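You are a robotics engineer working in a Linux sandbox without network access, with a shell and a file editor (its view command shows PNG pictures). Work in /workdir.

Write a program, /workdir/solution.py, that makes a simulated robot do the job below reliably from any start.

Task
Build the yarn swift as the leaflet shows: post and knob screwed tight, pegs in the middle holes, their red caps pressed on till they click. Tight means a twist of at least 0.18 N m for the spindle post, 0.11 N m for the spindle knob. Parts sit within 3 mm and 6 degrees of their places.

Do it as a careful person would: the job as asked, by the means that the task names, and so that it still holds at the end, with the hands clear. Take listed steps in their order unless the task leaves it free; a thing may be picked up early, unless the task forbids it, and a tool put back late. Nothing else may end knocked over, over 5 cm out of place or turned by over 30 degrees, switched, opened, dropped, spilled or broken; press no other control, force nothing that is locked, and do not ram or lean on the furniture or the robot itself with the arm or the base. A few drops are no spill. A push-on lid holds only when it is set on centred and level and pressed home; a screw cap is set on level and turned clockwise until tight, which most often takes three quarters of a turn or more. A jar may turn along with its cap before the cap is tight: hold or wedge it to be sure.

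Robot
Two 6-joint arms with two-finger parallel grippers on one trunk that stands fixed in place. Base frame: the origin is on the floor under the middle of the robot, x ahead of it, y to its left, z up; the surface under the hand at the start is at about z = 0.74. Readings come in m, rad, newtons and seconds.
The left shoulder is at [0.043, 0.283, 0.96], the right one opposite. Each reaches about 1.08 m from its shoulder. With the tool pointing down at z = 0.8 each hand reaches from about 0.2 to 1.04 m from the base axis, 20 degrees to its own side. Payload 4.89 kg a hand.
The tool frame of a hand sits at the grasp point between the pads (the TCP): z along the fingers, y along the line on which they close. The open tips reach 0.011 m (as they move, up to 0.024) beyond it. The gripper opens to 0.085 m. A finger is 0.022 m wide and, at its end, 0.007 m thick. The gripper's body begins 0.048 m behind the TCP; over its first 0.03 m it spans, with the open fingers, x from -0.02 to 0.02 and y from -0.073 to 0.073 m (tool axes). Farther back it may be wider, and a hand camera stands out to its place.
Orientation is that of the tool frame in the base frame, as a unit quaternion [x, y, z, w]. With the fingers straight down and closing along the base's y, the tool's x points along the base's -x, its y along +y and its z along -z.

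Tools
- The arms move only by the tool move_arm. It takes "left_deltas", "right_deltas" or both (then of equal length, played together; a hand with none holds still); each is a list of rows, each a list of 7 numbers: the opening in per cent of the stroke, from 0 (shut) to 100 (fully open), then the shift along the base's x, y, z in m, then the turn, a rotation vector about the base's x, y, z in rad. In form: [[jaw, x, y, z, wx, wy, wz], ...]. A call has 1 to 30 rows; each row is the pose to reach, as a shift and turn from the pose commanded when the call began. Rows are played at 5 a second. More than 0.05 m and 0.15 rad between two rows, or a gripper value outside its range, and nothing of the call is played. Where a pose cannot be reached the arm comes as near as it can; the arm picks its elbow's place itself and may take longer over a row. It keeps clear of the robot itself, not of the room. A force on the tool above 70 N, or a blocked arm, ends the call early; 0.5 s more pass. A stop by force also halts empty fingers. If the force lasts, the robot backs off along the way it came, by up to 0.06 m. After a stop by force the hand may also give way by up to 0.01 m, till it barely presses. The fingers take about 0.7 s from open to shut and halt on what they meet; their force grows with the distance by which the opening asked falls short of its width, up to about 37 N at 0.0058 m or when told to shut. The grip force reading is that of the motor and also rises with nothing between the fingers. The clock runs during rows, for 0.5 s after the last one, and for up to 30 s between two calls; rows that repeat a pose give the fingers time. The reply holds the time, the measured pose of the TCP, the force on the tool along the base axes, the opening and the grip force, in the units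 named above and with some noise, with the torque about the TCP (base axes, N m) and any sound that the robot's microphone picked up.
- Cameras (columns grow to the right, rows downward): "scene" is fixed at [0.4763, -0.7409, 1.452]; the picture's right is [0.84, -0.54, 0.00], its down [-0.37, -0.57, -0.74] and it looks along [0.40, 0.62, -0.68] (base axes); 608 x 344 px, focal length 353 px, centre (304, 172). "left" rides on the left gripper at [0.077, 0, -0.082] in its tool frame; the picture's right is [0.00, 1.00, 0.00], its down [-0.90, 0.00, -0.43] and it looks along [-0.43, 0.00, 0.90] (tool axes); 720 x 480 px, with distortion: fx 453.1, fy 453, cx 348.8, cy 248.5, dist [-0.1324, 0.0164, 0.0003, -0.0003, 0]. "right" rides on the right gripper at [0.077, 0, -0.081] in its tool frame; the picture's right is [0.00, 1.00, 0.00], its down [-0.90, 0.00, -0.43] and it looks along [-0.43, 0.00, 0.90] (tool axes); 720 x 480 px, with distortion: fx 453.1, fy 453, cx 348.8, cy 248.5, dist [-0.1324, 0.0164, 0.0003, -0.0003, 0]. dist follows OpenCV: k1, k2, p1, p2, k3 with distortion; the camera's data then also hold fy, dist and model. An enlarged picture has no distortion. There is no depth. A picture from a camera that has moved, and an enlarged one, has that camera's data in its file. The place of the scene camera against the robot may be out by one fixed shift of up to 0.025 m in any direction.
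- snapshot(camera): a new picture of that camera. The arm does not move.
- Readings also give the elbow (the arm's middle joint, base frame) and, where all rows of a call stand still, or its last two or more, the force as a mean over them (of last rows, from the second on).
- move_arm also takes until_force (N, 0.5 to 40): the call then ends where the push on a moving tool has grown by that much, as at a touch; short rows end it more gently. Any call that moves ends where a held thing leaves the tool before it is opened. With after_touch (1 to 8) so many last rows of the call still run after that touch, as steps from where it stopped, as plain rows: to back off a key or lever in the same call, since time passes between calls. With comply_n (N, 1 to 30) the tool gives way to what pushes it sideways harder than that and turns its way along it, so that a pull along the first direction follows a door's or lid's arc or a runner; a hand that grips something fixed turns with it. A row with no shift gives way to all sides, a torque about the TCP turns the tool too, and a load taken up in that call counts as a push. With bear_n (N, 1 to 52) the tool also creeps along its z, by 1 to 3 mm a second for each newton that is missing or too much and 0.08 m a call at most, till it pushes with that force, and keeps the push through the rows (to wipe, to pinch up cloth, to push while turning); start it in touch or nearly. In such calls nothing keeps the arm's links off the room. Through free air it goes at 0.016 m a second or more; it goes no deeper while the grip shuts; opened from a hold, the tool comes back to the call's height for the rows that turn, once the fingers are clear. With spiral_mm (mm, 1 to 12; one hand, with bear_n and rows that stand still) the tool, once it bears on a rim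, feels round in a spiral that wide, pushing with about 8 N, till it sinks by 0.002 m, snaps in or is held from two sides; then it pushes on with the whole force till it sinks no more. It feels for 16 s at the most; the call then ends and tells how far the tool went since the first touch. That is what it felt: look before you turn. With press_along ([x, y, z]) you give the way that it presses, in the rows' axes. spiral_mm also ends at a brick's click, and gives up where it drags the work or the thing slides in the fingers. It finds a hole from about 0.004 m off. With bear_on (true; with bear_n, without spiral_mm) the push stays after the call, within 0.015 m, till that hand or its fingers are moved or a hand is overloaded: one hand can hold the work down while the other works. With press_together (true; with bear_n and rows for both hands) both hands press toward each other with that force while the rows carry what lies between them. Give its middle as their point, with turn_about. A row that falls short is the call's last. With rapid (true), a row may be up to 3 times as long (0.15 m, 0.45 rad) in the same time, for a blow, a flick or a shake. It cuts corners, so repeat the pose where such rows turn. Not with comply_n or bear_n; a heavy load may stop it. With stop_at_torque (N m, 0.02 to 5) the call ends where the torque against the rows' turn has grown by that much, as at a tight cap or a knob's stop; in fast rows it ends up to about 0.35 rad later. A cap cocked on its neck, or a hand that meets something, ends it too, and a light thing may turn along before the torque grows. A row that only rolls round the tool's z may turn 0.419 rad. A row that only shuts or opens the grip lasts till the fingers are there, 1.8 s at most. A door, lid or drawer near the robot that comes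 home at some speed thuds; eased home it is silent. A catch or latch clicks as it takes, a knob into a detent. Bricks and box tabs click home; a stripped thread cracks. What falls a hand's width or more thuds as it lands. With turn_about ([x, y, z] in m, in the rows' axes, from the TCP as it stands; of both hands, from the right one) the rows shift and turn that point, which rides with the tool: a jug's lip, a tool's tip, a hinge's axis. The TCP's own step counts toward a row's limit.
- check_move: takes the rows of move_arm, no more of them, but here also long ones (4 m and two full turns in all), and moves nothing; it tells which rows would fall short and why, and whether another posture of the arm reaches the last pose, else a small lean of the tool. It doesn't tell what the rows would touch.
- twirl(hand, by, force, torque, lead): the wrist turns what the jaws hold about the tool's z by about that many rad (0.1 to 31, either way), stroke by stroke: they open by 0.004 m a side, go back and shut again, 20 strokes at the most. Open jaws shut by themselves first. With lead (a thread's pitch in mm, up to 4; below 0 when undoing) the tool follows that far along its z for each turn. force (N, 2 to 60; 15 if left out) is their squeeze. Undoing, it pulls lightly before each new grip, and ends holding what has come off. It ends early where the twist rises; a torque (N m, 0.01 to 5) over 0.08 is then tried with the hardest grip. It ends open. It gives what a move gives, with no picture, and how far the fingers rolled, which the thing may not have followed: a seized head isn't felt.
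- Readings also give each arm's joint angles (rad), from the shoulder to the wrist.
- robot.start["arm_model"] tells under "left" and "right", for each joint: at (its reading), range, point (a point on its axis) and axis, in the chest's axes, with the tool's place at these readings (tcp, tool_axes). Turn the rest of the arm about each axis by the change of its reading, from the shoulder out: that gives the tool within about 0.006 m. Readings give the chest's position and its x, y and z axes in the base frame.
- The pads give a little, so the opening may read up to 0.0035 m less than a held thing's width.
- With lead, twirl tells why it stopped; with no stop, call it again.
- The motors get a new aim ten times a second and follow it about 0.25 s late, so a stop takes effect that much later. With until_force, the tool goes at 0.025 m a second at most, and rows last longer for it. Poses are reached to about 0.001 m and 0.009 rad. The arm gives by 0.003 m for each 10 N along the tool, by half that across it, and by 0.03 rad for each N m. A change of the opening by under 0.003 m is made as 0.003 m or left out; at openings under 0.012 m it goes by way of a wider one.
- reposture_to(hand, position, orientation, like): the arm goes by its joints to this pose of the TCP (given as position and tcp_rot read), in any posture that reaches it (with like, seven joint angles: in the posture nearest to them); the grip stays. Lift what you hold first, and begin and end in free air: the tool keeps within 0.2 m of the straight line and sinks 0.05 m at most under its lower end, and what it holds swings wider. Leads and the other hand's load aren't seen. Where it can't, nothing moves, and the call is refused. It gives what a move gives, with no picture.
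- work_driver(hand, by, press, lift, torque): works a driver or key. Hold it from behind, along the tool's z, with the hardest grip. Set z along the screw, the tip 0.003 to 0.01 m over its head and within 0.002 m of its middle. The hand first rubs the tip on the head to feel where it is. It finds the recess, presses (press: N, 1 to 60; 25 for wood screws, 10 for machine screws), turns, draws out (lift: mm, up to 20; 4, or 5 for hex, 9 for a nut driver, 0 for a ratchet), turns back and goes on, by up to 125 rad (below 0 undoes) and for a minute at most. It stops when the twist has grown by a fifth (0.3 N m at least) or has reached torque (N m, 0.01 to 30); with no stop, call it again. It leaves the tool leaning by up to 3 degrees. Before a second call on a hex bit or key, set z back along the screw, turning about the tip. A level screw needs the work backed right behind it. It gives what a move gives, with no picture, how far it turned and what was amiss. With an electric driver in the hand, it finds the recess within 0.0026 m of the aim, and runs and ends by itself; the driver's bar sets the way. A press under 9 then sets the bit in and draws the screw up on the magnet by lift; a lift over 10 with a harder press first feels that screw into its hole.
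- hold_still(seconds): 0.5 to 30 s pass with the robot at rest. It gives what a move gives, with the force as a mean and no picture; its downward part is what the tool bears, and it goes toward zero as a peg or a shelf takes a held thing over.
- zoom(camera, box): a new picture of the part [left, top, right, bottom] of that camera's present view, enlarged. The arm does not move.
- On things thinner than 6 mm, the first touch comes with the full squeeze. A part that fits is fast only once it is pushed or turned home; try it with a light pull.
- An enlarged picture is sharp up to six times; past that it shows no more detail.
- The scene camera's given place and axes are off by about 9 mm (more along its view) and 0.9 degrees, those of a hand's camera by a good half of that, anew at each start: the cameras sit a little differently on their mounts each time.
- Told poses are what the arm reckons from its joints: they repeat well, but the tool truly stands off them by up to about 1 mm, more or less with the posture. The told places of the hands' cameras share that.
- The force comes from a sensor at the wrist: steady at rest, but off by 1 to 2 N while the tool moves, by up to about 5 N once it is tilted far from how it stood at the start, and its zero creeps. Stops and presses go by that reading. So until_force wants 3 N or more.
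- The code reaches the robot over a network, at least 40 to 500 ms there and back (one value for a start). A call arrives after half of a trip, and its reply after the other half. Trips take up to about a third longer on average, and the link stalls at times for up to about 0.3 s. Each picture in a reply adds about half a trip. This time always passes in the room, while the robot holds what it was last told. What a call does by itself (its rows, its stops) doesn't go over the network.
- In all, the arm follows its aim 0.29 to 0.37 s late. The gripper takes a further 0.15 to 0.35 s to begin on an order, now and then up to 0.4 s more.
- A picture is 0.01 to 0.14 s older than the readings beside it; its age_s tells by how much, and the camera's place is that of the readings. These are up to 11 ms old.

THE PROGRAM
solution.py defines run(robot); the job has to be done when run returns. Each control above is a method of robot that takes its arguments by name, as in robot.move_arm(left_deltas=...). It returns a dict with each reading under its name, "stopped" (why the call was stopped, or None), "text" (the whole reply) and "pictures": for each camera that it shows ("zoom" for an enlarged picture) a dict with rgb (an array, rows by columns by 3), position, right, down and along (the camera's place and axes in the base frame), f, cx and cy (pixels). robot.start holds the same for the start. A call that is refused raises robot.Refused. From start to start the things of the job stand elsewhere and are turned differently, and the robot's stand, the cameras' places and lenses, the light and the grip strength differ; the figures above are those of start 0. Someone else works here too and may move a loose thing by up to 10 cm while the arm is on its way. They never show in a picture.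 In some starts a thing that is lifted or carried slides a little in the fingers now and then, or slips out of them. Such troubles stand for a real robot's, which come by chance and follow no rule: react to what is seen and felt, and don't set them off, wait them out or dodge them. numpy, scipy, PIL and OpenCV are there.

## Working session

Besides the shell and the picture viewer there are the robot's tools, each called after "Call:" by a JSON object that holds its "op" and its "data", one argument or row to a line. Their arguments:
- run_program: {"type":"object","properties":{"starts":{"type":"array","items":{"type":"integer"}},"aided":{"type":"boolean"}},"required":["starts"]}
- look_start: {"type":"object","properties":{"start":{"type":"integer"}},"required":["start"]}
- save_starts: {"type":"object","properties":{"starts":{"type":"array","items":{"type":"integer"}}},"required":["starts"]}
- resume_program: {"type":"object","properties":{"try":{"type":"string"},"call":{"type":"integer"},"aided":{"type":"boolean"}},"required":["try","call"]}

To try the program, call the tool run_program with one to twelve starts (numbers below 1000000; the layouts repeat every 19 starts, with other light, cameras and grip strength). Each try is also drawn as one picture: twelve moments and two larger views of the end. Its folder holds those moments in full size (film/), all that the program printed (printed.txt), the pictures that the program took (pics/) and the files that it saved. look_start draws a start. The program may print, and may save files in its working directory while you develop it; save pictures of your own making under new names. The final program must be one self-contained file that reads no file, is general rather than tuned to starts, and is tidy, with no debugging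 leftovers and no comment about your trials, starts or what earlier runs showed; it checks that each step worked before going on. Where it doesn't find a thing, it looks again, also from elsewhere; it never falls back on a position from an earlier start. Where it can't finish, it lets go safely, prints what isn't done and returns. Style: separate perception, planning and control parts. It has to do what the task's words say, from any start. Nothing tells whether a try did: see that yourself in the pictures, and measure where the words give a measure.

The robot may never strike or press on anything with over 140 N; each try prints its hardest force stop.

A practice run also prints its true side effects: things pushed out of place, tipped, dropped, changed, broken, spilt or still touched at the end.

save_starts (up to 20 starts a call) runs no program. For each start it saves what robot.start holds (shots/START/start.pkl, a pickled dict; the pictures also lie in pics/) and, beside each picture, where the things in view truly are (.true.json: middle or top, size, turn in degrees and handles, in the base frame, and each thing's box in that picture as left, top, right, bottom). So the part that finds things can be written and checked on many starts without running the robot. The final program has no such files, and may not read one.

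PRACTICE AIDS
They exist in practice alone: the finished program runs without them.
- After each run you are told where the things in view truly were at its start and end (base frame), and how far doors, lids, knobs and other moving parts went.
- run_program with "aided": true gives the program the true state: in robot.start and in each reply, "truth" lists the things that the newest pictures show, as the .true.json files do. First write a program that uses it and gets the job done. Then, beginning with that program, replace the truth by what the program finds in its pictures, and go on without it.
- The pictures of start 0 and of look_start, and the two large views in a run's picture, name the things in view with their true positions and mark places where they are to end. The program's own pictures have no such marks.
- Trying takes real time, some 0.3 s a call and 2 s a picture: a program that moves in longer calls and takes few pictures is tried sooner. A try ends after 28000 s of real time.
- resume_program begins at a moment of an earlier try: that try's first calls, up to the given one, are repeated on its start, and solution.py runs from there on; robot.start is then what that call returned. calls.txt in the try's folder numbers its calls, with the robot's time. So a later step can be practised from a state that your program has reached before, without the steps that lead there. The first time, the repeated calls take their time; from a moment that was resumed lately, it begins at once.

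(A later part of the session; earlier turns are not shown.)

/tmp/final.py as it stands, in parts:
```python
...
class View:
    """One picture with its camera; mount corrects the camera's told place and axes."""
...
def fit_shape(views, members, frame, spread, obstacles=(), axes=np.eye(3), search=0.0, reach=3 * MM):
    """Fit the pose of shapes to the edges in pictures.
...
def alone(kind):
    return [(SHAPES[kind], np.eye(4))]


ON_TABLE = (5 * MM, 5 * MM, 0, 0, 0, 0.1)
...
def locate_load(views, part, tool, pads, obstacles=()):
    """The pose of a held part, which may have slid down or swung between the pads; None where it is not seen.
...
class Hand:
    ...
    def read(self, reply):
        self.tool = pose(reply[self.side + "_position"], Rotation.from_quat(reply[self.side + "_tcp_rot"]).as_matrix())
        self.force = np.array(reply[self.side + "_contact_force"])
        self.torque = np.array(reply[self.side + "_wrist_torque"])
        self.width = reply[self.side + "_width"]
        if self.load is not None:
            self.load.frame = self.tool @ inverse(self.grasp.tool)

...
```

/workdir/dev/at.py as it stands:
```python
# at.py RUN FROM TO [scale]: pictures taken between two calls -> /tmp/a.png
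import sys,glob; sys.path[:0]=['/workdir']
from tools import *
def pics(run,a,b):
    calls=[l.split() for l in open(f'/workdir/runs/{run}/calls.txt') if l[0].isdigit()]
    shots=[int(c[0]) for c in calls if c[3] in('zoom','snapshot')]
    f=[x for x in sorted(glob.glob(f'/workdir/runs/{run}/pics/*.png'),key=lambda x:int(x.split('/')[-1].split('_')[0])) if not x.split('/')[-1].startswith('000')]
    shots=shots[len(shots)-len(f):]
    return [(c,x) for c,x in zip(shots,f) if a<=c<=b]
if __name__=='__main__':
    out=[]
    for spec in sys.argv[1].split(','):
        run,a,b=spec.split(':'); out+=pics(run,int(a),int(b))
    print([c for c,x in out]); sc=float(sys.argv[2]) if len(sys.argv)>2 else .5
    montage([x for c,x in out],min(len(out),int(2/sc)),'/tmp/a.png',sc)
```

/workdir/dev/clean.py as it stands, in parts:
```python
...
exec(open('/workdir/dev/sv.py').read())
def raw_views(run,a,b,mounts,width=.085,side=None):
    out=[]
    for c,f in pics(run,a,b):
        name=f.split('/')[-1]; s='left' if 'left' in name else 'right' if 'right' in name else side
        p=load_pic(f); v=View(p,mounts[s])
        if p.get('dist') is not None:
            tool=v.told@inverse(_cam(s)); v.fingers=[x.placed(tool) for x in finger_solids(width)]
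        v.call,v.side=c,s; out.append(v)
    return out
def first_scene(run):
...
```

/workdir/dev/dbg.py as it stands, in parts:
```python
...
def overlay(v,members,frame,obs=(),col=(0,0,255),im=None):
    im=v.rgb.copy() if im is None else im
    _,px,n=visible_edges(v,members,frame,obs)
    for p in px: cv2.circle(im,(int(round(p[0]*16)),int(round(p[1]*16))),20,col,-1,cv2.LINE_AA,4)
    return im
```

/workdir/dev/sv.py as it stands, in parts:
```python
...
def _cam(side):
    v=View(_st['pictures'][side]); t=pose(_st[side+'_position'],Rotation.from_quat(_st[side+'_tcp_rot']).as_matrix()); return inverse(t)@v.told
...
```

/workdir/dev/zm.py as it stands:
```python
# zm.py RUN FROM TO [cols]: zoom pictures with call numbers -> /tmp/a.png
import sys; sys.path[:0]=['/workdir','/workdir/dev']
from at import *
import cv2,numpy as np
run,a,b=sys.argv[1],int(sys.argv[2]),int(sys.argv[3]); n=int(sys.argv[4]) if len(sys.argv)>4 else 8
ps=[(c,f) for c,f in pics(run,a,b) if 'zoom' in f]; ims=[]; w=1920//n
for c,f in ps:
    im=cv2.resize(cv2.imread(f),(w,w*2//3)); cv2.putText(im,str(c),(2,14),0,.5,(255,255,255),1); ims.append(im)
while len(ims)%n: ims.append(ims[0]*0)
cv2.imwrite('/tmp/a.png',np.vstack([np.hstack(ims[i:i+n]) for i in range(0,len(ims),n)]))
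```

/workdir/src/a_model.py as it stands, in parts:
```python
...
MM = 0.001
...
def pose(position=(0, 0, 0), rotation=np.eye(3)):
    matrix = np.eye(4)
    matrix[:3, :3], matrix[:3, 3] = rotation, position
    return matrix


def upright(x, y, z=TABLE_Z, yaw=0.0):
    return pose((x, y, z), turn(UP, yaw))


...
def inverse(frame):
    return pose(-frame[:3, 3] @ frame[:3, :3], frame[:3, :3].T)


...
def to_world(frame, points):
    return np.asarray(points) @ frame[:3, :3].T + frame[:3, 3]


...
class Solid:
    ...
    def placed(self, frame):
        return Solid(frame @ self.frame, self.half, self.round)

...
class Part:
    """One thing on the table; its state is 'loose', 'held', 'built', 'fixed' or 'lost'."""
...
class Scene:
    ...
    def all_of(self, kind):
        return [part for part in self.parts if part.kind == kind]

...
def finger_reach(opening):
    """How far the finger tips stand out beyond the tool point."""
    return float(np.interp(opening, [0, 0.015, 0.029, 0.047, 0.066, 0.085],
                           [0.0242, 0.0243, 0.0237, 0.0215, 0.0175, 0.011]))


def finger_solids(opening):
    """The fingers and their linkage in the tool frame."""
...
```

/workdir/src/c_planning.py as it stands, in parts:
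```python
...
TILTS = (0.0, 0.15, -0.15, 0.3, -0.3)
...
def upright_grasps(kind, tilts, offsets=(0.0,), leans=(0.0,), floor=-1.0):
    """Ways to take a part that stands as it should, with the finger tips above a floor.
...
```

```bash
cd /workdir && cat > /tmp/t2.py <<'EOF'
exec(open('/workdir/dev/clean.py').read())
run='056_start34'
s,m=first_scene(run)
ims=[]
for c0,c1 in ((371,376),(410,415),(448,453)):
    for side in ('left',):
        v0=raw_views(run,c0,c0,m,side=side)[0]; v=raw_views(run,c1,c1,m,side=side)[0]
        tool=v.told@inverse(_cam(side)); v.fingers=[x.placed(tool) for x in finger_solids(.0292)]
        g=upright_grasps('knob',TILTS[:1])[0]
        part=Part('knob',tool@inverse(g.tool)); print(c1,part.frame[:3,3])
        f0=fit_shape([v0],alone('knob'),upright(*part.frame[:2,3]),ON_TABLE,search=6*MM,reach=2*MM); print(' table',(f0.frame-part.frame)[:3,3]*1000,f0.support)
        pads=to_world(tool,(0,0,finger_reach(.0292)-.01))
        f=locate_load([v],part,tool,pads)
        firm=fit_shape([v],alone('knob'),part.frame,(2*MM,MM,0,0,0,.01),(),tool[:3,:3],reach=2*MM)
        im=overlay(v,alone('knob'),firm.frame); im=overlay(v,alone('knob'),f,col=(0,255,0),im=im); ims.append(im[80:400,200:520])
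cv2.imwrite('/tmp/a.png',cv2.resize(np.hstack(ims)[...,::-1],None,fx=2,fy=2))
EOF
python3 /tmp/t2.py; grep -h -A2 "in hand knob" runs/05[45]*/log.txt | grep -E "knob|slid|SLID|firm" | cut -c1-120 | head -90
```

```text
376 [0.72 0.12 0.79]
 table [  0.93  -3.42 -54.01] 0.30851063829787234
in hand knob [ 0.72 -2.53  0.    0.   -0.   -0.  ] 0.515625 64
   slid? [-5.18 -2.82 12.21 -0.08 70.28  0.43] 1.0 65
   SLID
415 [0.72 0.12 0.79]
 table [  2.09  -2.31 -54.78] 0.3191489361702128
in hand knob [ 0.95 -2.09  0.    0.    0.    0.  ] 0.4423076923076923 52
   slid? [-5.43 -2.81 12.67 -0.08 58.82  0.33] 0.9846153846153847 65
   SLID
453 [0.72 0.12 0.79]
 table [ -1.63  -3.47 -54.44] 0.32978723404255317
in hand knob [ 1.32 -2.68  0.   -0.    0.   -0.  ] 0.5396825396825397 63
   slid? [-5.16 -2.81 12.84 -0.07 50.44  0.29] 1.0 64
   SLID
381 in hand knob [-0.52 -1.02 -0.    0.    0.   -1.55] 1.0 75
384 in hand knob [-0.02 -0.17  0.    0.   -0.   -1.66] 1.0 76
395 in hand knob [-0.27 -1.01  0.   -0.    0.   -0.01] 1.0 51
398 in hand knob [ 0.34  0.07 -0.    0.   -0.   -0.  ] 1.0 51
319 in hand knob [-0.31 -0.16  0.    0.    0.    0.1 ] 1.0 57
321 in hand knob [0.4  0.15 0.   0.   0.   0.02] 1.0 57
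332 in hand knob [-0.2  -0.18  0.    0.   -0.    0.  ] 0.906 53
335 in hand knob [-0.26  0.43  0.   -0.    0.   -0.01] 0.736 53
383 in hand knob [ 0.14 -0.49 -0.    0.    0.    0.38] 0.651 86
383    slid? [-0.53 -0.56  1.53  0.01  8.86 -0.86] 1.0 85
383    SLID
385 in hand knob [ 0.18  0.38 -0.   -0.   -0.   -0.4 ] 0.965 85
396 in hand knob [ 0.15  0.09  0.   -0.   -0.    0.  ] 0.981 54
399 in hand knob [-0.33 -0.43  0.   -0.   -0.    0.01] 1.0 54
332 in hand knob [ 0.45 -0.6   0.    0.    0.    0.  ] 0.745 55
335 in hand knob [-0.5   0.78  0.    0.    0.   -0.  ] 1.0 55
330 in hand knob [-0.14  0.51 -0.    0.   -0.    0.  ] 1.0 52
333 in hand knob [ 0.52  0.46  0.    0.   -0.    0.  ] 1.0 51
338 in hand knob [-0.41 -0.18 -0.    0.   -0.    0.  ] 1.0 54
340 in hand knob [ 0.36 -0.22 -0.   -0.   -0.    0.  ] 1.0 51
325 in hand knob [-0.25  0.8   0.    0.    0.   -0.  ] 1.0 54
328 in hand knob [ 0.4  -0.18  0.    0.    0.   -0.  ] 1.0 53
350 in hand knob [-0.08  0.73  0.    0.    0.   -0.  ] 0.887 53
353 in hand knob [-0.01 -0.66  0.    0.    0.   -0.  ] 0.712 52
412 in hand knob [-0.04 -0.87 -0.    0.    0.   -0.  ] 1.0 51
414 in hand knob [-0.27  0.48  0.   -0.   -0.   -0.01] 1.0 52
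367 in hand knob [-0.29  0.54  0.   -0.   -0.   -0.44] 0.896 67
369 in hand knob [-0.05 -0.22  0.   -0.    0.   -0.1 ] 0.909 66
380 in hand knob [ 0.21  0.67  0.   -0.    0.   -0.  ] 1.0 51
383 in hand knob [ 0.35 -0.21  0.   -0.   -0.    0.  ] 1.0 51
374 in hand knob [-0.11  1.12 -0.    0.   -0.    0.  ] 1.0 52
377 in hand knob [-0.09  0.16 -0.   -0.    0.   -0.  ] 1.0 52
335 in hand knob [ 0.32  0.78 -0.   -0.    0.   -0.14] 0.658 79
335    slid? [-0.42  0.7   1.44 -0.    2.94  0.98] 1.0 77
335    SLID
338 in hand knob [-0.43 -0.14 -0.   -0.    0.    1.08] 1.0 76
349 in hand knob [ 0.26  0.73 -0.    0.   -0.   -0.  ] 1.0 55
352 in hand knob [ 0.39  0.06  0.   -0.    0.   -0.  ] 0.982 55
344 in hand knob [ 0.36 -0.37  0.   -0.   -0.   -0.  ] 1.0 52
347 in hand knob [-0.62 -0.59 -0.    0.   -0.   -0.  ] 1.0 53
349 in hand knob [-0.01  0.02 -0.   -0.   -0.   -0.  ] 1.0 56
352 in hand knob [-0.3   0.44  0.   -0.   -0.   -0.  ] 1.0 55
318 in hand knob [ 0.02  0.73  0.   -0.    0.    0.  ] 1.0 55
321 in hand knob [ 0.76 -0.05  0.    0.   -0.   -0.  ] 1.0 55
371 in hand knob [-0.01  0.97  0.   -0.    0.    0.01] 0.923 52
373 in hand knob [ 0.28 -0.33 -0.   -0.    0.   -0.  ] 0.906 53
335 in hand knob [-0.26 -0.84  0.   -0.    0.    0.  ] 1.0 53
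338 in hand knob [ 0.23  0.53  0.    0.   -0.   -0.  ] 1.0 55
324 in hand knob [ 0.13 -0.08  0.    0.    0.    0.04] 0.984 61
326 in hand knob [-0.15 -0.29 -0.   -0.    0.    0.1 ] 0.983 60
337 in hand knob [-0.1  -0.55  0.    0.   -0.   -0.  ] 1.0 53
340 in hand knob [-0.24  0.38  0.    0.   -0.   -0.  ] 1.0 53
402 in hand knob [-0.46 -0.49  0.    0.    0.    0.  ] 1.0 51
404 in hand knob [ 1.75  0.22 -0.   -0.    0.   -0.  ] 0.5 52
404    slid? [  -2.14    0.28    2.9     0.   -145.88    0.03] 1.0 53
404    SLID
437 in hand knob [ 0.36 -0.58  0.   -0.    0.   -0.  ] 1.0 55
439 in hand knob [-0.49  0.45  0.    0.   -0.    0.01] 1.0 55
379 in hand knob [ 0.15 -0.85  0.   -0.    0.    0.35] 0.939 66
381 in hand knob [ 1.85 -0.27 -0.    0.   -0.    0.85] 0.435 69
381    slid? [  2.26  -0.09   1.35   0.11 140.79  -1.51] 0.944 72
381    SLID
392 in hand knob [-0.14 -0.6   0.    0.   -0.   -0.  ] 1.0 54
395 in hand knob [-0.45  0.29 -0.    0.   -0.   -0.  ] 1.0 54
387 in hand knob [-0.49 -0.33 -0.    0.   -0.    0.  ] 1.0 53
389 in hand knob [ 0.52  0.42 -0.   -0.    0.   -0.01] 1.0 54
426 in hand knob [-0.13  1.65  0.   -0.   -0.   -0.01] 1.0 63
429 in hand knob [ 0.97 -0.27  0.    0.    0.    0.  ] 1.0 52
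325 in hand knob [ 0.05  0.84 -0.    0.    0.   -0.  ] 0.981 54
328 in hand knob [-0.22 -0.22 -0.    0.   -0.   -0.01] 1.0 53
```

View /tmp/a.png

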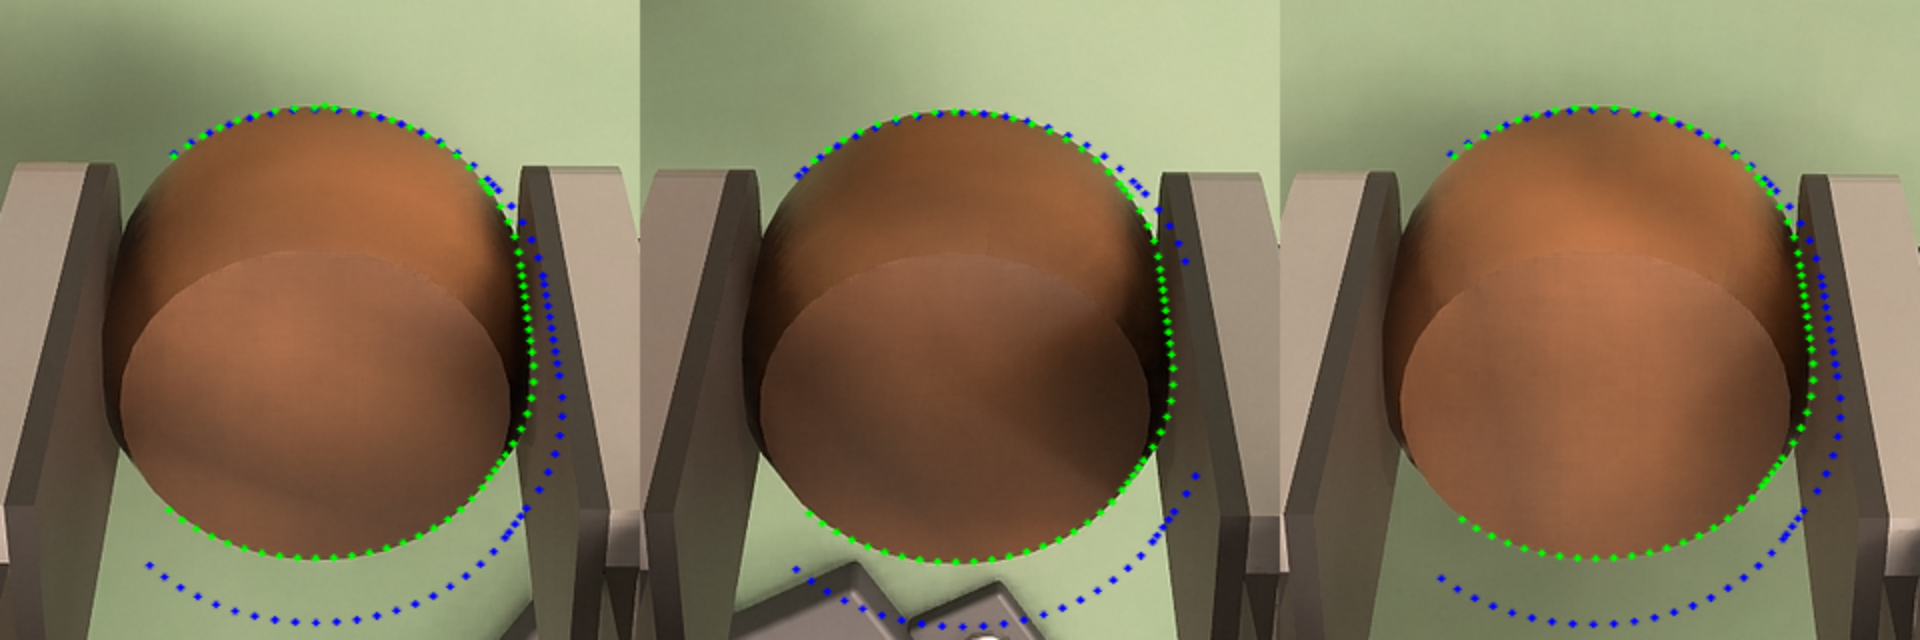

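Call:
{"op": "save_starts", "data": {
  "starts": [26,27,33,34,39,41]
}}

```text
shots/26: start.pkl, 
shots/27: start.pkl, 
shots/33: start.pkl, 
shots/34: start.pkl, 
shots/39: start.pkl, 
shots/41: start.pkl, 
```

```bash
cd /workdir && python3 - <<'EOF'
s=open('dev/clean.py').read()
s=s.replace("tool=v.told@inverse(_cam(s));","tool=v.told@inverse(cam_of(run,s));")
s=s.replace("def raw_views","""@functools.lru_cache(None)
def cam_of(run,side):
    f=f"/workdir/shots/{run.split('start')[1]}/start.pkl"
    if not os.path.exists(f): return _cam(side)
    st=pickle.load(open(f,'rb')); return inverse(pose(st[side+'_position'],Rotation.from_quat(st[side+'_tcp_rot']).as_matrix()))@View(st['pictures'][side]).told
def raw_views""")
open('dev/clean.py','w').write(s)
EOF
cat > /tmp/t2.py <<'EOF'
exec(open('/workdir/dev/clean.py').read())
run='056_start34'
s,m=first_scene(run)
print(cam_of(run,'left')[:3,3]*1000,cam_of(run,'right')[:3,3]*1000,_cam('left')[:3,3]*1000, m)
ims=[]
for c0,c1 in ((371,376),(410,415),(448,453)):
    for side in ('left','right'):
        v0=raw_views(run,c0,c0,m,side=side)[0]; v=raw_views(run,c1,c1,m,side=side)[0]
        tool=v.told@inverse(cam_of(run,side)); v.fingers=[x.placed(tool) for x in finger_solids(.0292)]
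        g=upright_grasps('knob',TILTS[:1])[0]
        part=Part('knob',tool@inverse(g.tool)); print(c1,side,part.frame[:3,3])
        f0=fit_shape([v0],alone('knob'),upright(*part.frame[:2,3]),ON_TABLE,search=6*MM,reach=2*MM); print(' table',(f0.frame-part.frame)[:3,3]*1000,f0.support)
        pads=to_world(tool,(0,0,finger_reach(.0292)-.01))
        f=locate_load([v],part,tool,pads)
        firm=fit_shape([v],alone('knob'),part.frame,(2*MM,MM,0,0,0,.01),(),tool[:3,:3],reach=2*MM)
        im=overlay(v,alone('knob'),firm.frame); im=overlay(v,alone('knob'),f,col=(0,255,0),im=im); ims.append(im[80:400,200:520])
cv2.imwrite('/tmp/a.png',np.vstack([np.hstack(ims[::2]),np.hstack(ims[1::2])])[...,::-1])
EOF
python3 /tmp/t2.py
```

```text
[ 77.4   -0.55 -81.6 ] [ 76.96  -0.55 -81.35] [ 77.24  -0.6  -81.65] {'left': array([ 0.  ,  0.  ,  0.01, -0.01,  0.  ,  0.  ]), 'right': array([ 0.  ,  0.  , -0.01, -0.  , -0.  , -0.01])}
376 left [0.72 0.12 0.79]
 table [  0.61  -3.25 -54.09] 0.30851063829787234
in hand knob [ 0.98 -1.94  0.    0.   -0.   -0.  ] 0.40384615384615385 52
   slid? [-5.35 -2.46 12.54 -0.07 57.73  0.33] 1.0 66
   SLID
376 right [0.72 0.12 0.79]
 table [  0.54   0.27 -54.23] 0.9361702127659575
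in hand knob [-0.38 -0.44  0.   -0.   -0.    0.  ] 1.0 51
415 left [0.72 0.12 0.79]
 table [  1.73  -2.33 -54.86] 0.3191489361702128
in hand knob [ 1.12 -1.88 -0.    0.    0.    0.  ] 0.4423076923076923 52
   slid? [-5.46 -2.44 12.92 -0.06 51.97  0.27] 0.9701492537313433 67
   SLID
415 right [0.72 0.12 0.79]
 table [ -0.06   0.68 -55.  ] 0.925531914893617
in hand knob [-0.09 -0.54  0.   -0.   -0.   -0.  ] 0.8627450980392157 51
453 left [0.72 0.12 0.79]
 table [ -1.83  -3.16 -54.52] 0.32978723404255317
in hand knob [ 1.58 -1.98  0.   -0.   -0.   -0.  ] 0.4230769230769231 52
   slid? [-5.36 -2.44 13.17 -0.06 35.38  0.18] 1.0 67
   SLID
453 right [0.72 0.12 0.79]
 table [ -0.19   0.04 -54.66] 0.9468085106382979
in hand knob [ 0.43 -0.55 -0.   -0.    0.    0.  ] 0.8235294117647058 51
```

```bash
cd /workdir && grep -h -A2 -E "in hand (washer|spacer|post|peg|cap)" runs/05[45]*/log.txt | grep -B2 "   SLID" | grep -v -- "^--" | paste - - - | cut -c1-190; python3 dev/zm.py 056_start39 560 680 8
```

```text
701 in hand cap [ 0.3  -0.08 -0.   -0.   -0.   -0.2 ] 0.488 43	701    slid? [-0.86 -0.06  2.66  0.    0.    0.13] 0.841 44	701    SLID
934 in hand peg [ 0.73 -0.32 -0.   -0.    1.81 -1.11] 0.87 162	934    slid? [ 0.83 -0.28 -1.09  0.01 -0.99 -1.23] 0.981 162	934    SLID
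954 in hand peg [ 0.36  0.01  0.   -0.   -2.84  7.32] 0.877 130	954    slid? [ 0.73  0.04 -1.05 -0.01  6.67  7.81] 1.0 129	954    SLID
310 in hand spacer [ 1.57 -0.62 -0.   -0.   -0.   -0.  ] 0.672 67	310    slid? [ -2.37  -0.7    3.92  -0.   -23.42  -0.01] 1.0 69	310    SLID
127 in hand post [-0.24  0.31 -0.   -0.    1.92  0.37] 0.732 112	127    slid? [-1.65  0.14  2.5   0.02 -9.09 -2.06] 0.985 130	127    SLID
172 in hand post [-0.63  0.52 -0.    0.    0.74 -3.43] 0.824 125	172    slid? [ -1.74   0.47   1.45  -0.03 -23.72  -4.24] 0.984 128	172    SLID
526 in hand peg [ 0.24 -0.55 -0.   -0.    5.22  0.01] 0.737 114	526    slid? [ 0.84 -0.49 -0.91 -0.    5.46  0.02] 0.825 114	526    SLID
127 in hand post [-0.27  0.13  0.   -0.01  3.92  9.06] 0.606 104	127    slid? [ -2.16  -1.31   2.77  -0.15 -14.48   5.49] 0.983 118	127    SLID
594 in hand cap [-1.44 -0.14 -0.   -0.    0.   -0.  ] 0.976 42	594    slid? [-1.   -0.16 -0.59  0.   -0.   -0.  ] 0.976 42	594    SLID
618 in hand peg [-0.06  0.38 -0.    0.    4.04 -0.14] 0.822 118	618    slid? [-0.87  0.31  0.87  0.11  8.27 -0.88] 0.915 82	618    SLID
126 in hand post [-0.62  0.95 -0.    0.01 -2.46 -3.55] 0.87 108	126    slid? [ -0.53   0.8   -0.35  -0.05 -14.09  -9.04] 0.962 104	126    SLID
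552 in hand peg [-0.57  0.27 -0.   -0.    5.04  0.02] 0.894 141	552    slid? [-0.07  0.29 -1.08 -0.    6.03  0.07] 0.986 139	552    SLID
138 in hand post [-0.55  0.49  0.   -0.   -4.37  0.22] 0.794 194	138    slid? [-1.58  0.42  1.67 -0.   -2.89  0.22] 0.881 202	138    SLID
766 in hand cap [-1.73  0.08  0.    0.   -0.   -0.03] 0.72 50	766    slid? [ 0.07 -0.33 -2.18  0.   -0.    0.24] 0.98 51	766    SLID
146 in hand post [-0.69 -0.54 -0.    0.    1.62  2.99] 0.859 99	146    slid? [ -2.25  -0.48   2.26  -0.04 -16.62   4.86] 0.97 100	146    SLID
613 in hand cap [-1.34 -0.14 -0.    0.    0.    0.  ] 0.932 44	613    slid? [-0.63 -0.14 -0.65 -0.   -0.    0.  ] 0.909 44	613    SLID
123 in hand post [-0.3   1.08 -0.    0.   -0.37 12.64] 0.795 112	123    slid? [  0.73   1.04  -1.69  -0.66 114.95  11.84] 0.934 121	123    SLID
128 in hand post [-0.74 -0.8   0.    0.   -2.18 -3.15] 0.673 113	128    slid? [ -2.36  -0.76   3.35  -0.15 -93.07  -2.1 ] 0.982 113	128    SLID
553 in hand cap [ 0.27 -0.01 -0.   -0.    0.    0.  ] 0.667 45	553    slid? [-0.91 -0.01  1.76  0.   -0.   -0.  ] 1.0 45	553    SLID
519 in hand peg [ 0.37  0.23 -0.   -0.   -0.41 -0.15] 0.697 132	519    slid? [ 0.07  0.18 -1.05 -0.04  7.87  1.91] 0.8 125	519    SLID
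548 in hand cap [ 0.11 -0.11 -0.    0.    0.   -0.05] 0.66 50	548    slid? [ 0.7   0.16 -1.07 -0.    0.   -0.01] 0.922 51	548    SLID
586 in hand cap [-0.21 -0.03  0.    0.    0.   -0.32] 0.6 50	586    slid? [ 0.71  0.03 -1.65  0.   -0.   -0.07] 1.0 50	586    SLID
139 in hand post [ 1.07 -0.2  -0.    0.    3.2  -5.69] 0.764 470	139    slid? [-0.89 -0.14  2.35 -0.48  9.76 -6.83] 0.867 458	139    SLID
156 in hand post [-0.31  0.75 -0.    0.   -1.01  0.06] 0.762 214	156    slid? [-1.45  0.71  2.62  0.03  8.96 -0.18] 0.923 221	156    SLID
143 in hand post [0.14 0.45 0.   0.   0.15 8.66] 0.893 140	143    slid? [ -0.61   0.7    0.58   0.48 -28.92  13.63] 0.978 134	143    SLID
147 in hand post [ 0.3  -1.19 -0.    0.    0.25  3.15] 0.721 140	147    slid? [-0.12 -1.23  1.18 -0.06 19.56  3.77] 0.972 142	147    SLID
137 in hand post [ 0.77 -0.8   0.   -0.   -0.44  5.29] 0.675 126	137    slid? [ -1.51  -0.76   3.79   0.31 -22.8    6.9 ] 0.971 140	137    SLID
596 in hand cap [ 0.32 -0.29 -0.   -0.    0.    0.34] 0.68 50	596    slid? [ 0.76 -0.39 -0.98  0.   -0.    0.26] 1.0 51	596    SLID
168 in hand post [-1.04 -0.3   0.   -0.    3.47  9.6 ] 0.809 392	168    slid? [ 0.52 -0.44 -1.63  0.65  5.76 10.43] 0.914 397	168    SLID
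152 in hand post [ 1.87 -0.31  0.    0.    1.63 -5.91] 0.583 132	152    slid? [ 0.26 -1.42  1.53 -0.16 -8.01 16.47] 0.924 132	152    SLID
347 in hand cap [-0.88  0.29 -0.   -0.   -0.   -0.02] 0.7 50	347    slid? [ 0.49  0.19 -1.34  0.    0.   -0.15] 1.0 50	347    SLID
129 in hand post [-0.15  1.49  0.   -0.    2.19 -0.42] 0.813 123	129    slid? [ -1.02   1.11   0.96  -0.06 -16.83  -9.68] 0.922 128	129    SLID
142 in hand post [-0.43  0.29 -0.    0.   -3.37  0.01] 0.853 211	142    slid? [-1.19  0.34  1.52  0.    0.23  0.01] 0.941 220	142    SLID
```

View /tmp/a.png

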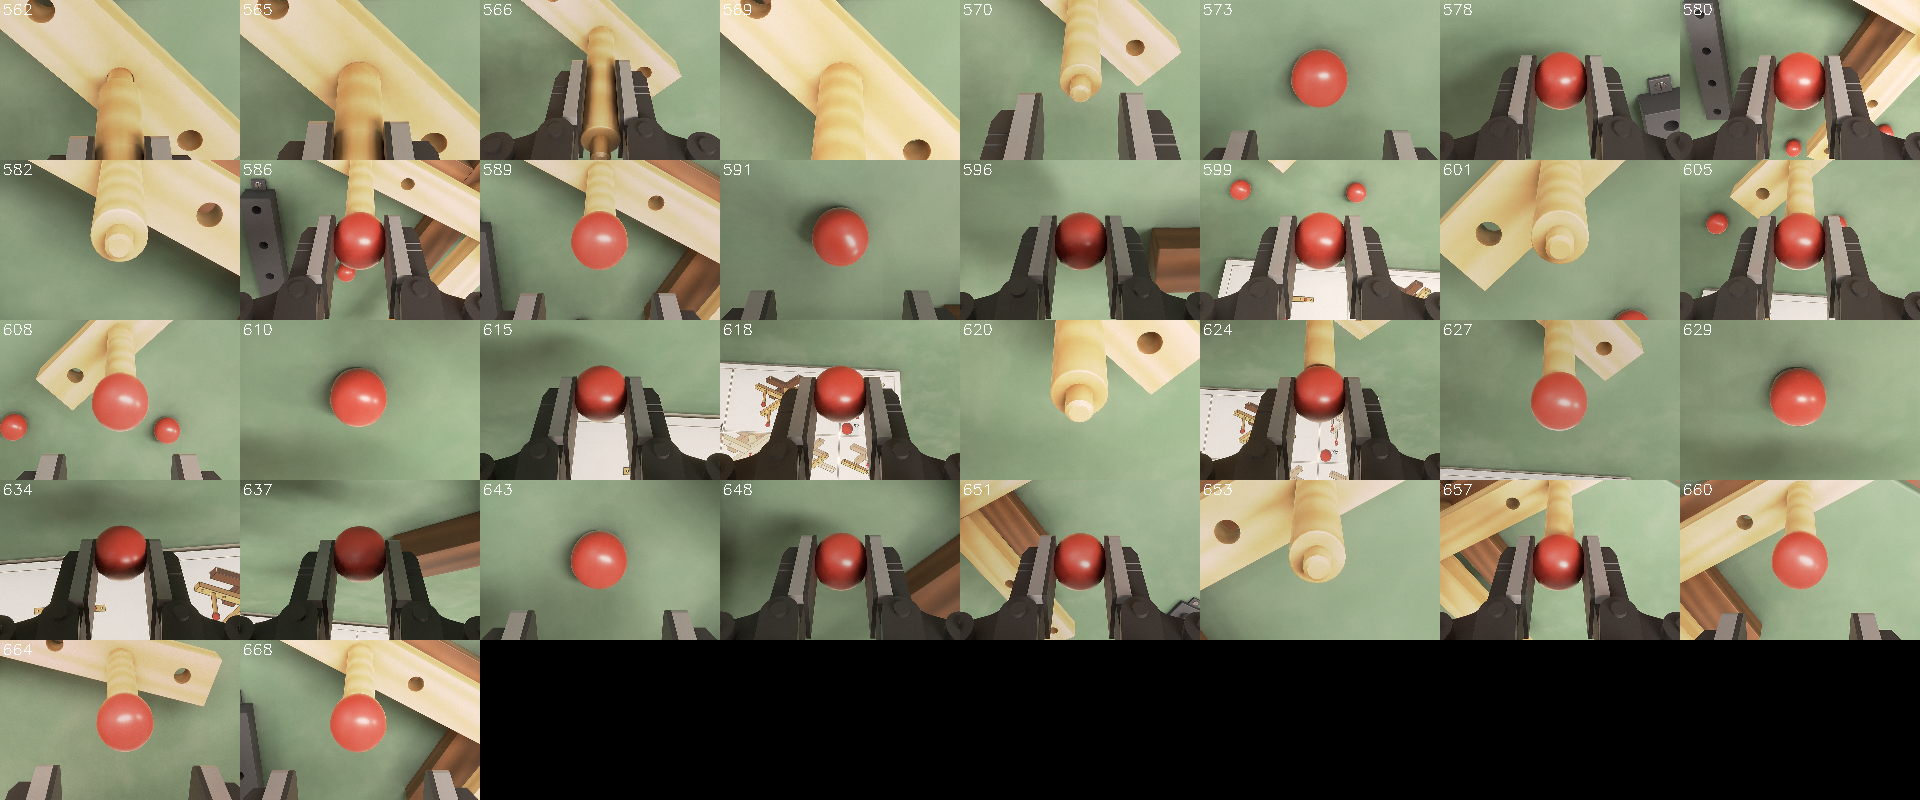

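```bash
cd /workdir && python3 dev/zm.py 056_start39 66 200 8; awk '$1>=60 && $1<=140 {printf "%s:%s:%s ", $1,int($2),substr($4,1,1)}' runs/056_start39/calls.txt; echo; grep -h -B6 "TROUBLE" runs/055*/log.txt | grep -E "TROUBLE" | cut -d' ' -f2- | sort | uniq -c | sort -rn; grep -h -A6 "PICK cap" runs/05[45]*/log.txt | grep closed | awk '{print $3}' | sort -n | uniq -c | tr '\n' ';'
```

```text
60:148:m 61:150:m 62:150:z 63:151:s 64:156:m 65:161:m 66:161:z 67:162:s 68:163:m 69:168:m 70:170:m 71:172:m 72:178:m 73:181:m 74:181:z 75:182:s 76:183:m 77:187:m 78:189:m 79:191:m 80:191:z 81:192:s 82:197:m 83:198:z 84:198:s 85:200:m 86:205:m 87:206:m 88:209:m 89:209:z 90:209:s 91:215:m 92:217:m 93:217:z 94:218:s 95:219:m 96:223:m 97:225:m 98:228:m 99:228:z 100:228:s 101:234:m 102:239:m 103:239:z 104:239:s 105:240:s 106:240:z 107:243:m 108:244:m 109:248:m 110:250:m 111:252:m 112:253:z 113:253:s 114:259:m 115:264:m 116:264:z 117:265:z 118:266:m 119:270:m 120:272:m 121:274:m 122:275:z 123:275:z 124:280:m 125:284:m 126:284:z 127:285:z 128:287:m 129:292:m 130:294:m 131:296:m 132:300:m 133:300:z 134:301:z 135:302:m 136:306:m 137:308:m 138:310:m 139:310:z 140:310:z 
      4 TROUBLE the post left the left hand
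      2 TROUBLE the cap left the right hand
      1 TROUBLE the upper base left the right hand
      1 TROUBLE the upper base is not where it was
      1 TROUBLE the spacer left the left hand
      1 TROUBLE the lower arm left the left hand
      1 TROUBLE the knob has to be gripped anew
      2 20.5;      3 22.3;      1 22.4;      3 22.6;     10 22.7;     12 22.8;     14 22.9;     10 23.0;     13 23.1;     47 23.2;      3 23.3;      1 23.6;
```

View /tmp/a.png

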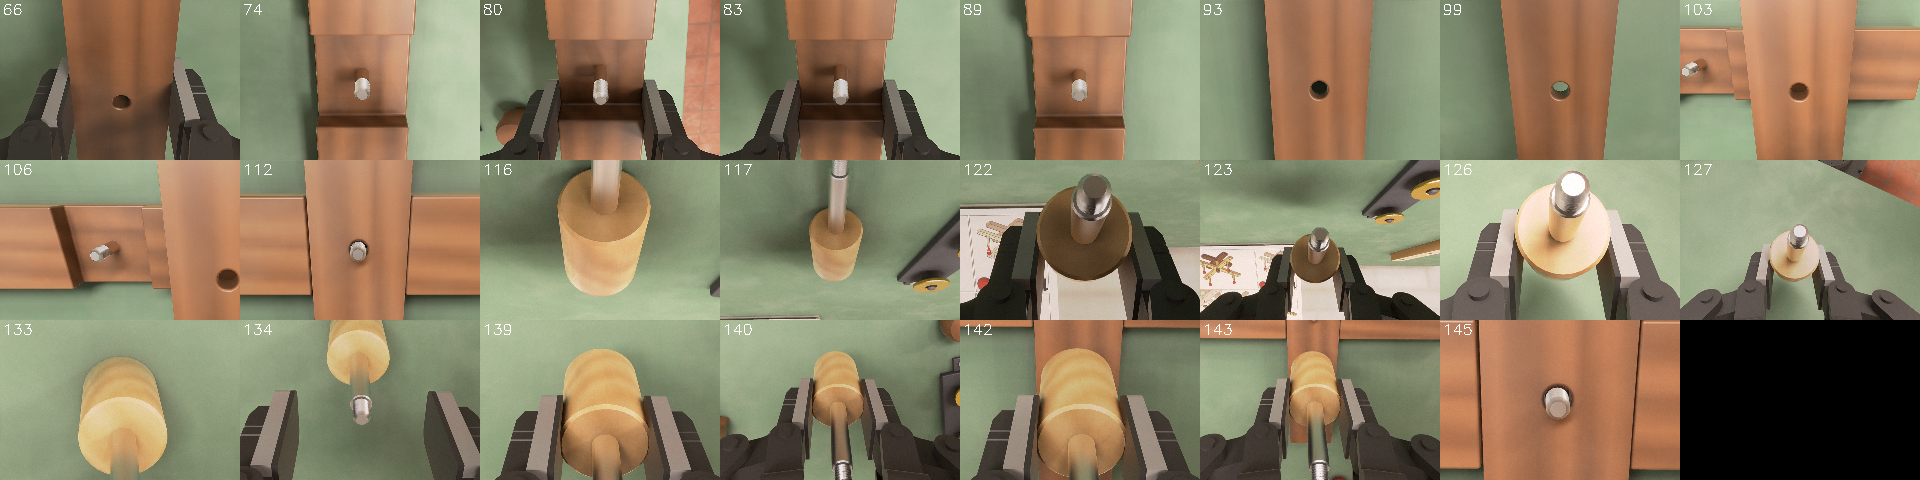

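```bash
cd /workdir && awk '{k=substr($4,1,1); if(k=="s"){n++; if(prev>0 && $1-prev==2) printf "%s ", $1; prev=$1}}' runs/056_start39/calls.txt; echo; grep -H "TROUBLE" runs/055*/log.txt | cut -c6-100; python3 dev/zm.py 056_start39 225 330 8
```

```text
5 7 9 14 16 18 258 260 262 268 270 272 711 713 715 721 723 725 
055_start21/log.txt:139 TROUBLE the post left the left hand
055_start24/log.txt:92 TROUBLE the upper base is not where it was
055_start26/log.txt:79 TROUBLE the cap left the right hand
055_start26/log.txt:183 TROUBLE the post left the left hand
055_start26/log.txt:406 TROUBLE the knob has to be gripped anew
055_start26/log.txt:702 TROUBLE the cap left the right hand
055_start27/log.txt:241 TROUBLE the spacer left the left hand
055_start27/log.txt:288 TROUBLE the lower arm left the left hand
055_start29/log.txt:61 TROUBLE the upper base left the right hand
055_start29/log.txt:168 TROUBLE the post left the left hand
055_start29/log.txt:199 TROUBLE the post left the left hand
```

View /tmp/a.png

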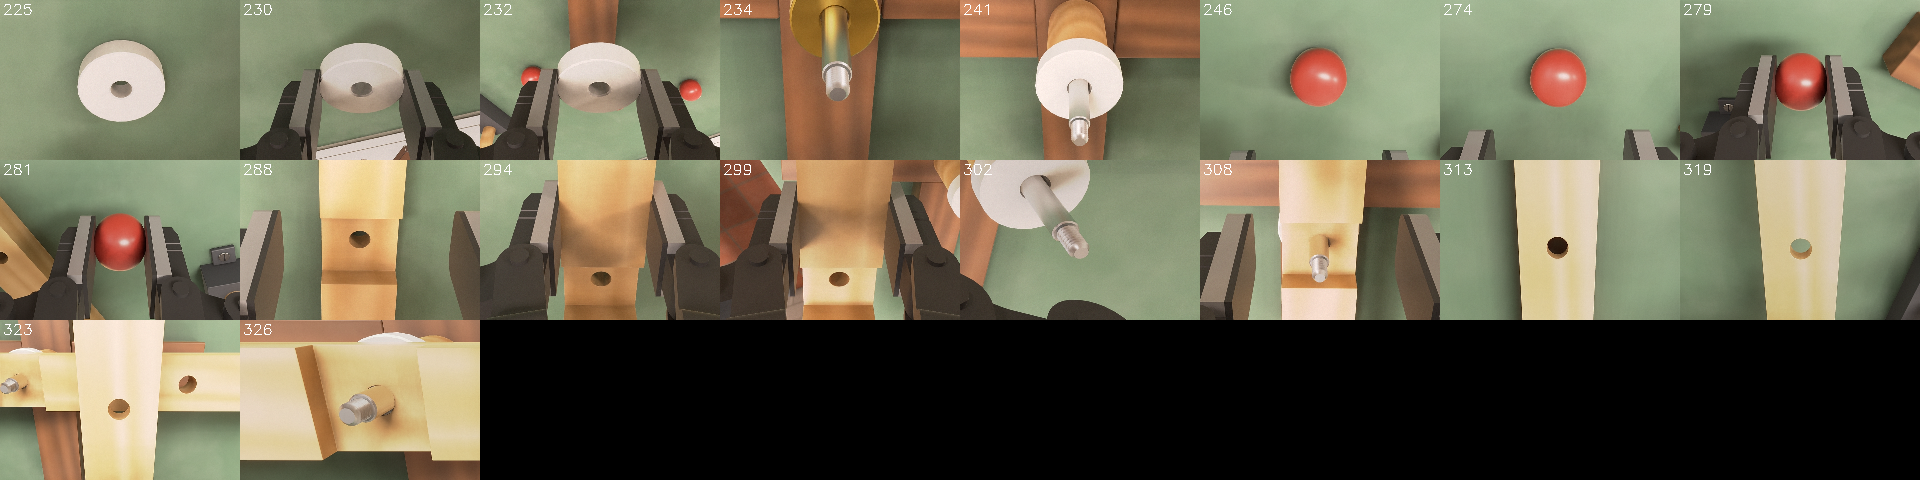

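```bash
cd /workdir && cat > /tmp/t3.py <<'EOF'
exec(open('/workdir/dev/clean.py').read())
run='056_start39'
s,m=first_scene(run)
print([p.frame[:2,3].round(3).tolist() for p in s.all_of('cap')])
for c in (246,274):
  for side in ('left','right'):
    v=raw_views(run,c,c,m,side=side)[0]
    d=v.frame[:3,:3]@np.append(((np.array([360,240])-v.centre)/v.focal),1); p=v.eye+d*(.75-v.eye[2])/d[2]
    f=fit_shape([v],alone('cap'),upright(*p[:2]),ON_TABLE,search=6*MM,reach=2*MM); print(c,side,f.frame[:3,3]*1000,f.support)
EOF
python3 /tmp/t3.py; sed -n 244,256p runs/056_start39/calls.txt; for r in 21:139 26:183 29:168 29:199; do s=${r%:*}; c=${r#*:}; echo "== $s"; awk -v c=$c '$1>=c-14 && $1<=c' runs/055_start$s/log.txt | cut -c1-150; done
```

```text
right 0.879734219269103
left 0.8212624584717608
[[0.938, -0.178], [0.961, -0.097], [0.859, -0.24], [0.656, -0.28]]
246 left [ 948.67 -179.33  740.  ] 0.654320987654321
246 right [ 937.81 -178.3   740.  ] 0.975609756097561
274 left [ 665.58 -284.81  740.  ] 0.8352941176470589
274 right [ 656.04 -280.84  740.  ] 1.0
244 583.8 s move_arm
245 585.1 s move_arm
246 585.4 s zoom
247 586.9 s move_arm
248 590.2 s move_arm
249 592.0 s move_arm
250 593.7 s move_arm
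251 598.6 s move_arm
252 603.5 s move_arm
253 604.9 s move_arm
254 607.3 s move_arm
255 609.2 s move_arm
256 609.5 s snapshot
== 21
128 in hand post [-0.74 -0.8   0.    0.   -2.18 -3.15] 0.673 113
128    slid? [ -2.36  -0.76   3.35  -0.15 -93.07  -2.1 ] 0.982 113
128    SLID
130  lowered [ 0.6  -0.42  0.69] [ 1.4 -2.3 -0.8] [0.09 0.03 0.24]
132 STATE 276
132 PICK post seat left 0.0 0.339 [0.69 0.24 0.74] [-0.07  0.65  1.68  0.    0.   -0.07]
135 inspect post [-2.76 -0.16  0.  ] 0.836 359
137  down None [ 0.16 -0.12  0.36]
138  closed 27.2 [0.4 0.  0.2]
139   STOPPED stopped in row 6 (left hand): the held thing left the tool; the commanded pose is now the measured one
139 TROUBLE the post left the left hand
139 STATE 289
== 26
172 in hand post [-0.01 -0.2  -0.   -0.   -0.31  3.  ] 0.901 393
174  lowered [ 0.61 -0.48 -0.75] [-0.2 -1.5  0.1] [ 0.17  0.08 -0.1 ]
176 STATE 410
176 PICK post seat left 0.0 0.428 [0.69 0.33 0.74] [0.07 0.62 1.74 0.   0.   0.07]
179 inspect post [0.5  0.11 0.  ] 0.853 360
181  down None [ 0.3   0.17 -0.24]
182  closed 27.2 [-1.1 -0.3 -0.6]
183   STOPPED stopped in row 5 (left hand): the held thing left the tool; the commanded pose is now the measured one
183 TROUBLE the post left the left hand
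183 STATE 424
== 29
157 in hand post [-0.9   0.82  0.   -0.01  0.15 10.14] 0.927 109
159  lowered [0.8  0.11 0.41] [-1.9 -1.3 -1. ] [ 0.05 -0.41  0.12]
161 STATE 342
161 PICK post seat left 0.0 0.38 [0.69 0.27 0.74] [-0.03  0.64  1.7   0.    0.   -0.03]
164 inspect post [-0.76  0.05  0.  ] 0.844 372
166  down None [ 1.06 -0.15  0.26]
167  closed 27.3 [-0.1  0.6  0.4]
168   STOPPED stopped in row 6 (left hand): the held thing left the tool; the commanded pose is now the measured one
168 TROUBLE the post left the left hand
168 STATE 354
== 29
188 swift False [ 0.05 -0.55  0.  ] 0.003 0.727 1084
188   check upper base [0.26 0.63 0.  ] 0.648 543
188   check washer [ 0.11 -0.17  0.  ] 0.777 292
188   check spacer [-0.01  0.1   0.  ] 0.833 336
188   check lower arm [0.1  0.06 0.  ] 0.719 1040
188   check upper arm [-0.03 -0.01  0.  ] 0.839 1008
188   check washer [ 0.04 -0.19  0.  ] 0.787 282
188   check knob [0.04 0.03 0.  ] 0.863 211
188   check peg [ 0.08 -0.06  0.  ] 0.815 383
188   check peg [ 0.18 -0.03  0.  ] 0.775 374
188   check peg [0.14 0.01 0.  ] 0.838 340
188   check peg [-0.12 -0.03  0.  ] 0.88 332
188   check cap [-0.12 -0.03  0.  ] 0.919 160
188   check cap [ 0.05 -0.09  0.  ] 0.916 154
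188   check cap [-0.01 -0.01  0.  ] 0.874 198
188   check cap [-0.15 -0.04  0.  ] 0.906 138
188  small post 0.765
188  found? post [0.69 0.27 0.74] [0. 0. 1.] 0.842 329
188 survey lost []
188 STATE 390
188 PICK post seat left 0.0 0.449 [0.69 0.27 0.74] [-0.03  0.64  1.7   0.    0.    0.49]
192 inspect post [0.58 0.48 0.  ] 0.883 375
194  down None [0.26 0.26 0.56]
195  closed 27.7 [-0.1  0.6  0.1]
198 in hand post [-0.2   1.14  0.    0.   -1.04 -0.13] 0.934 227
199   STOPPED stopped in row 15 (left hand): the held thing left the tool; the commanded pose is now the measured one
199 TROUBLE the post left the left hand
199 STATE 419
```

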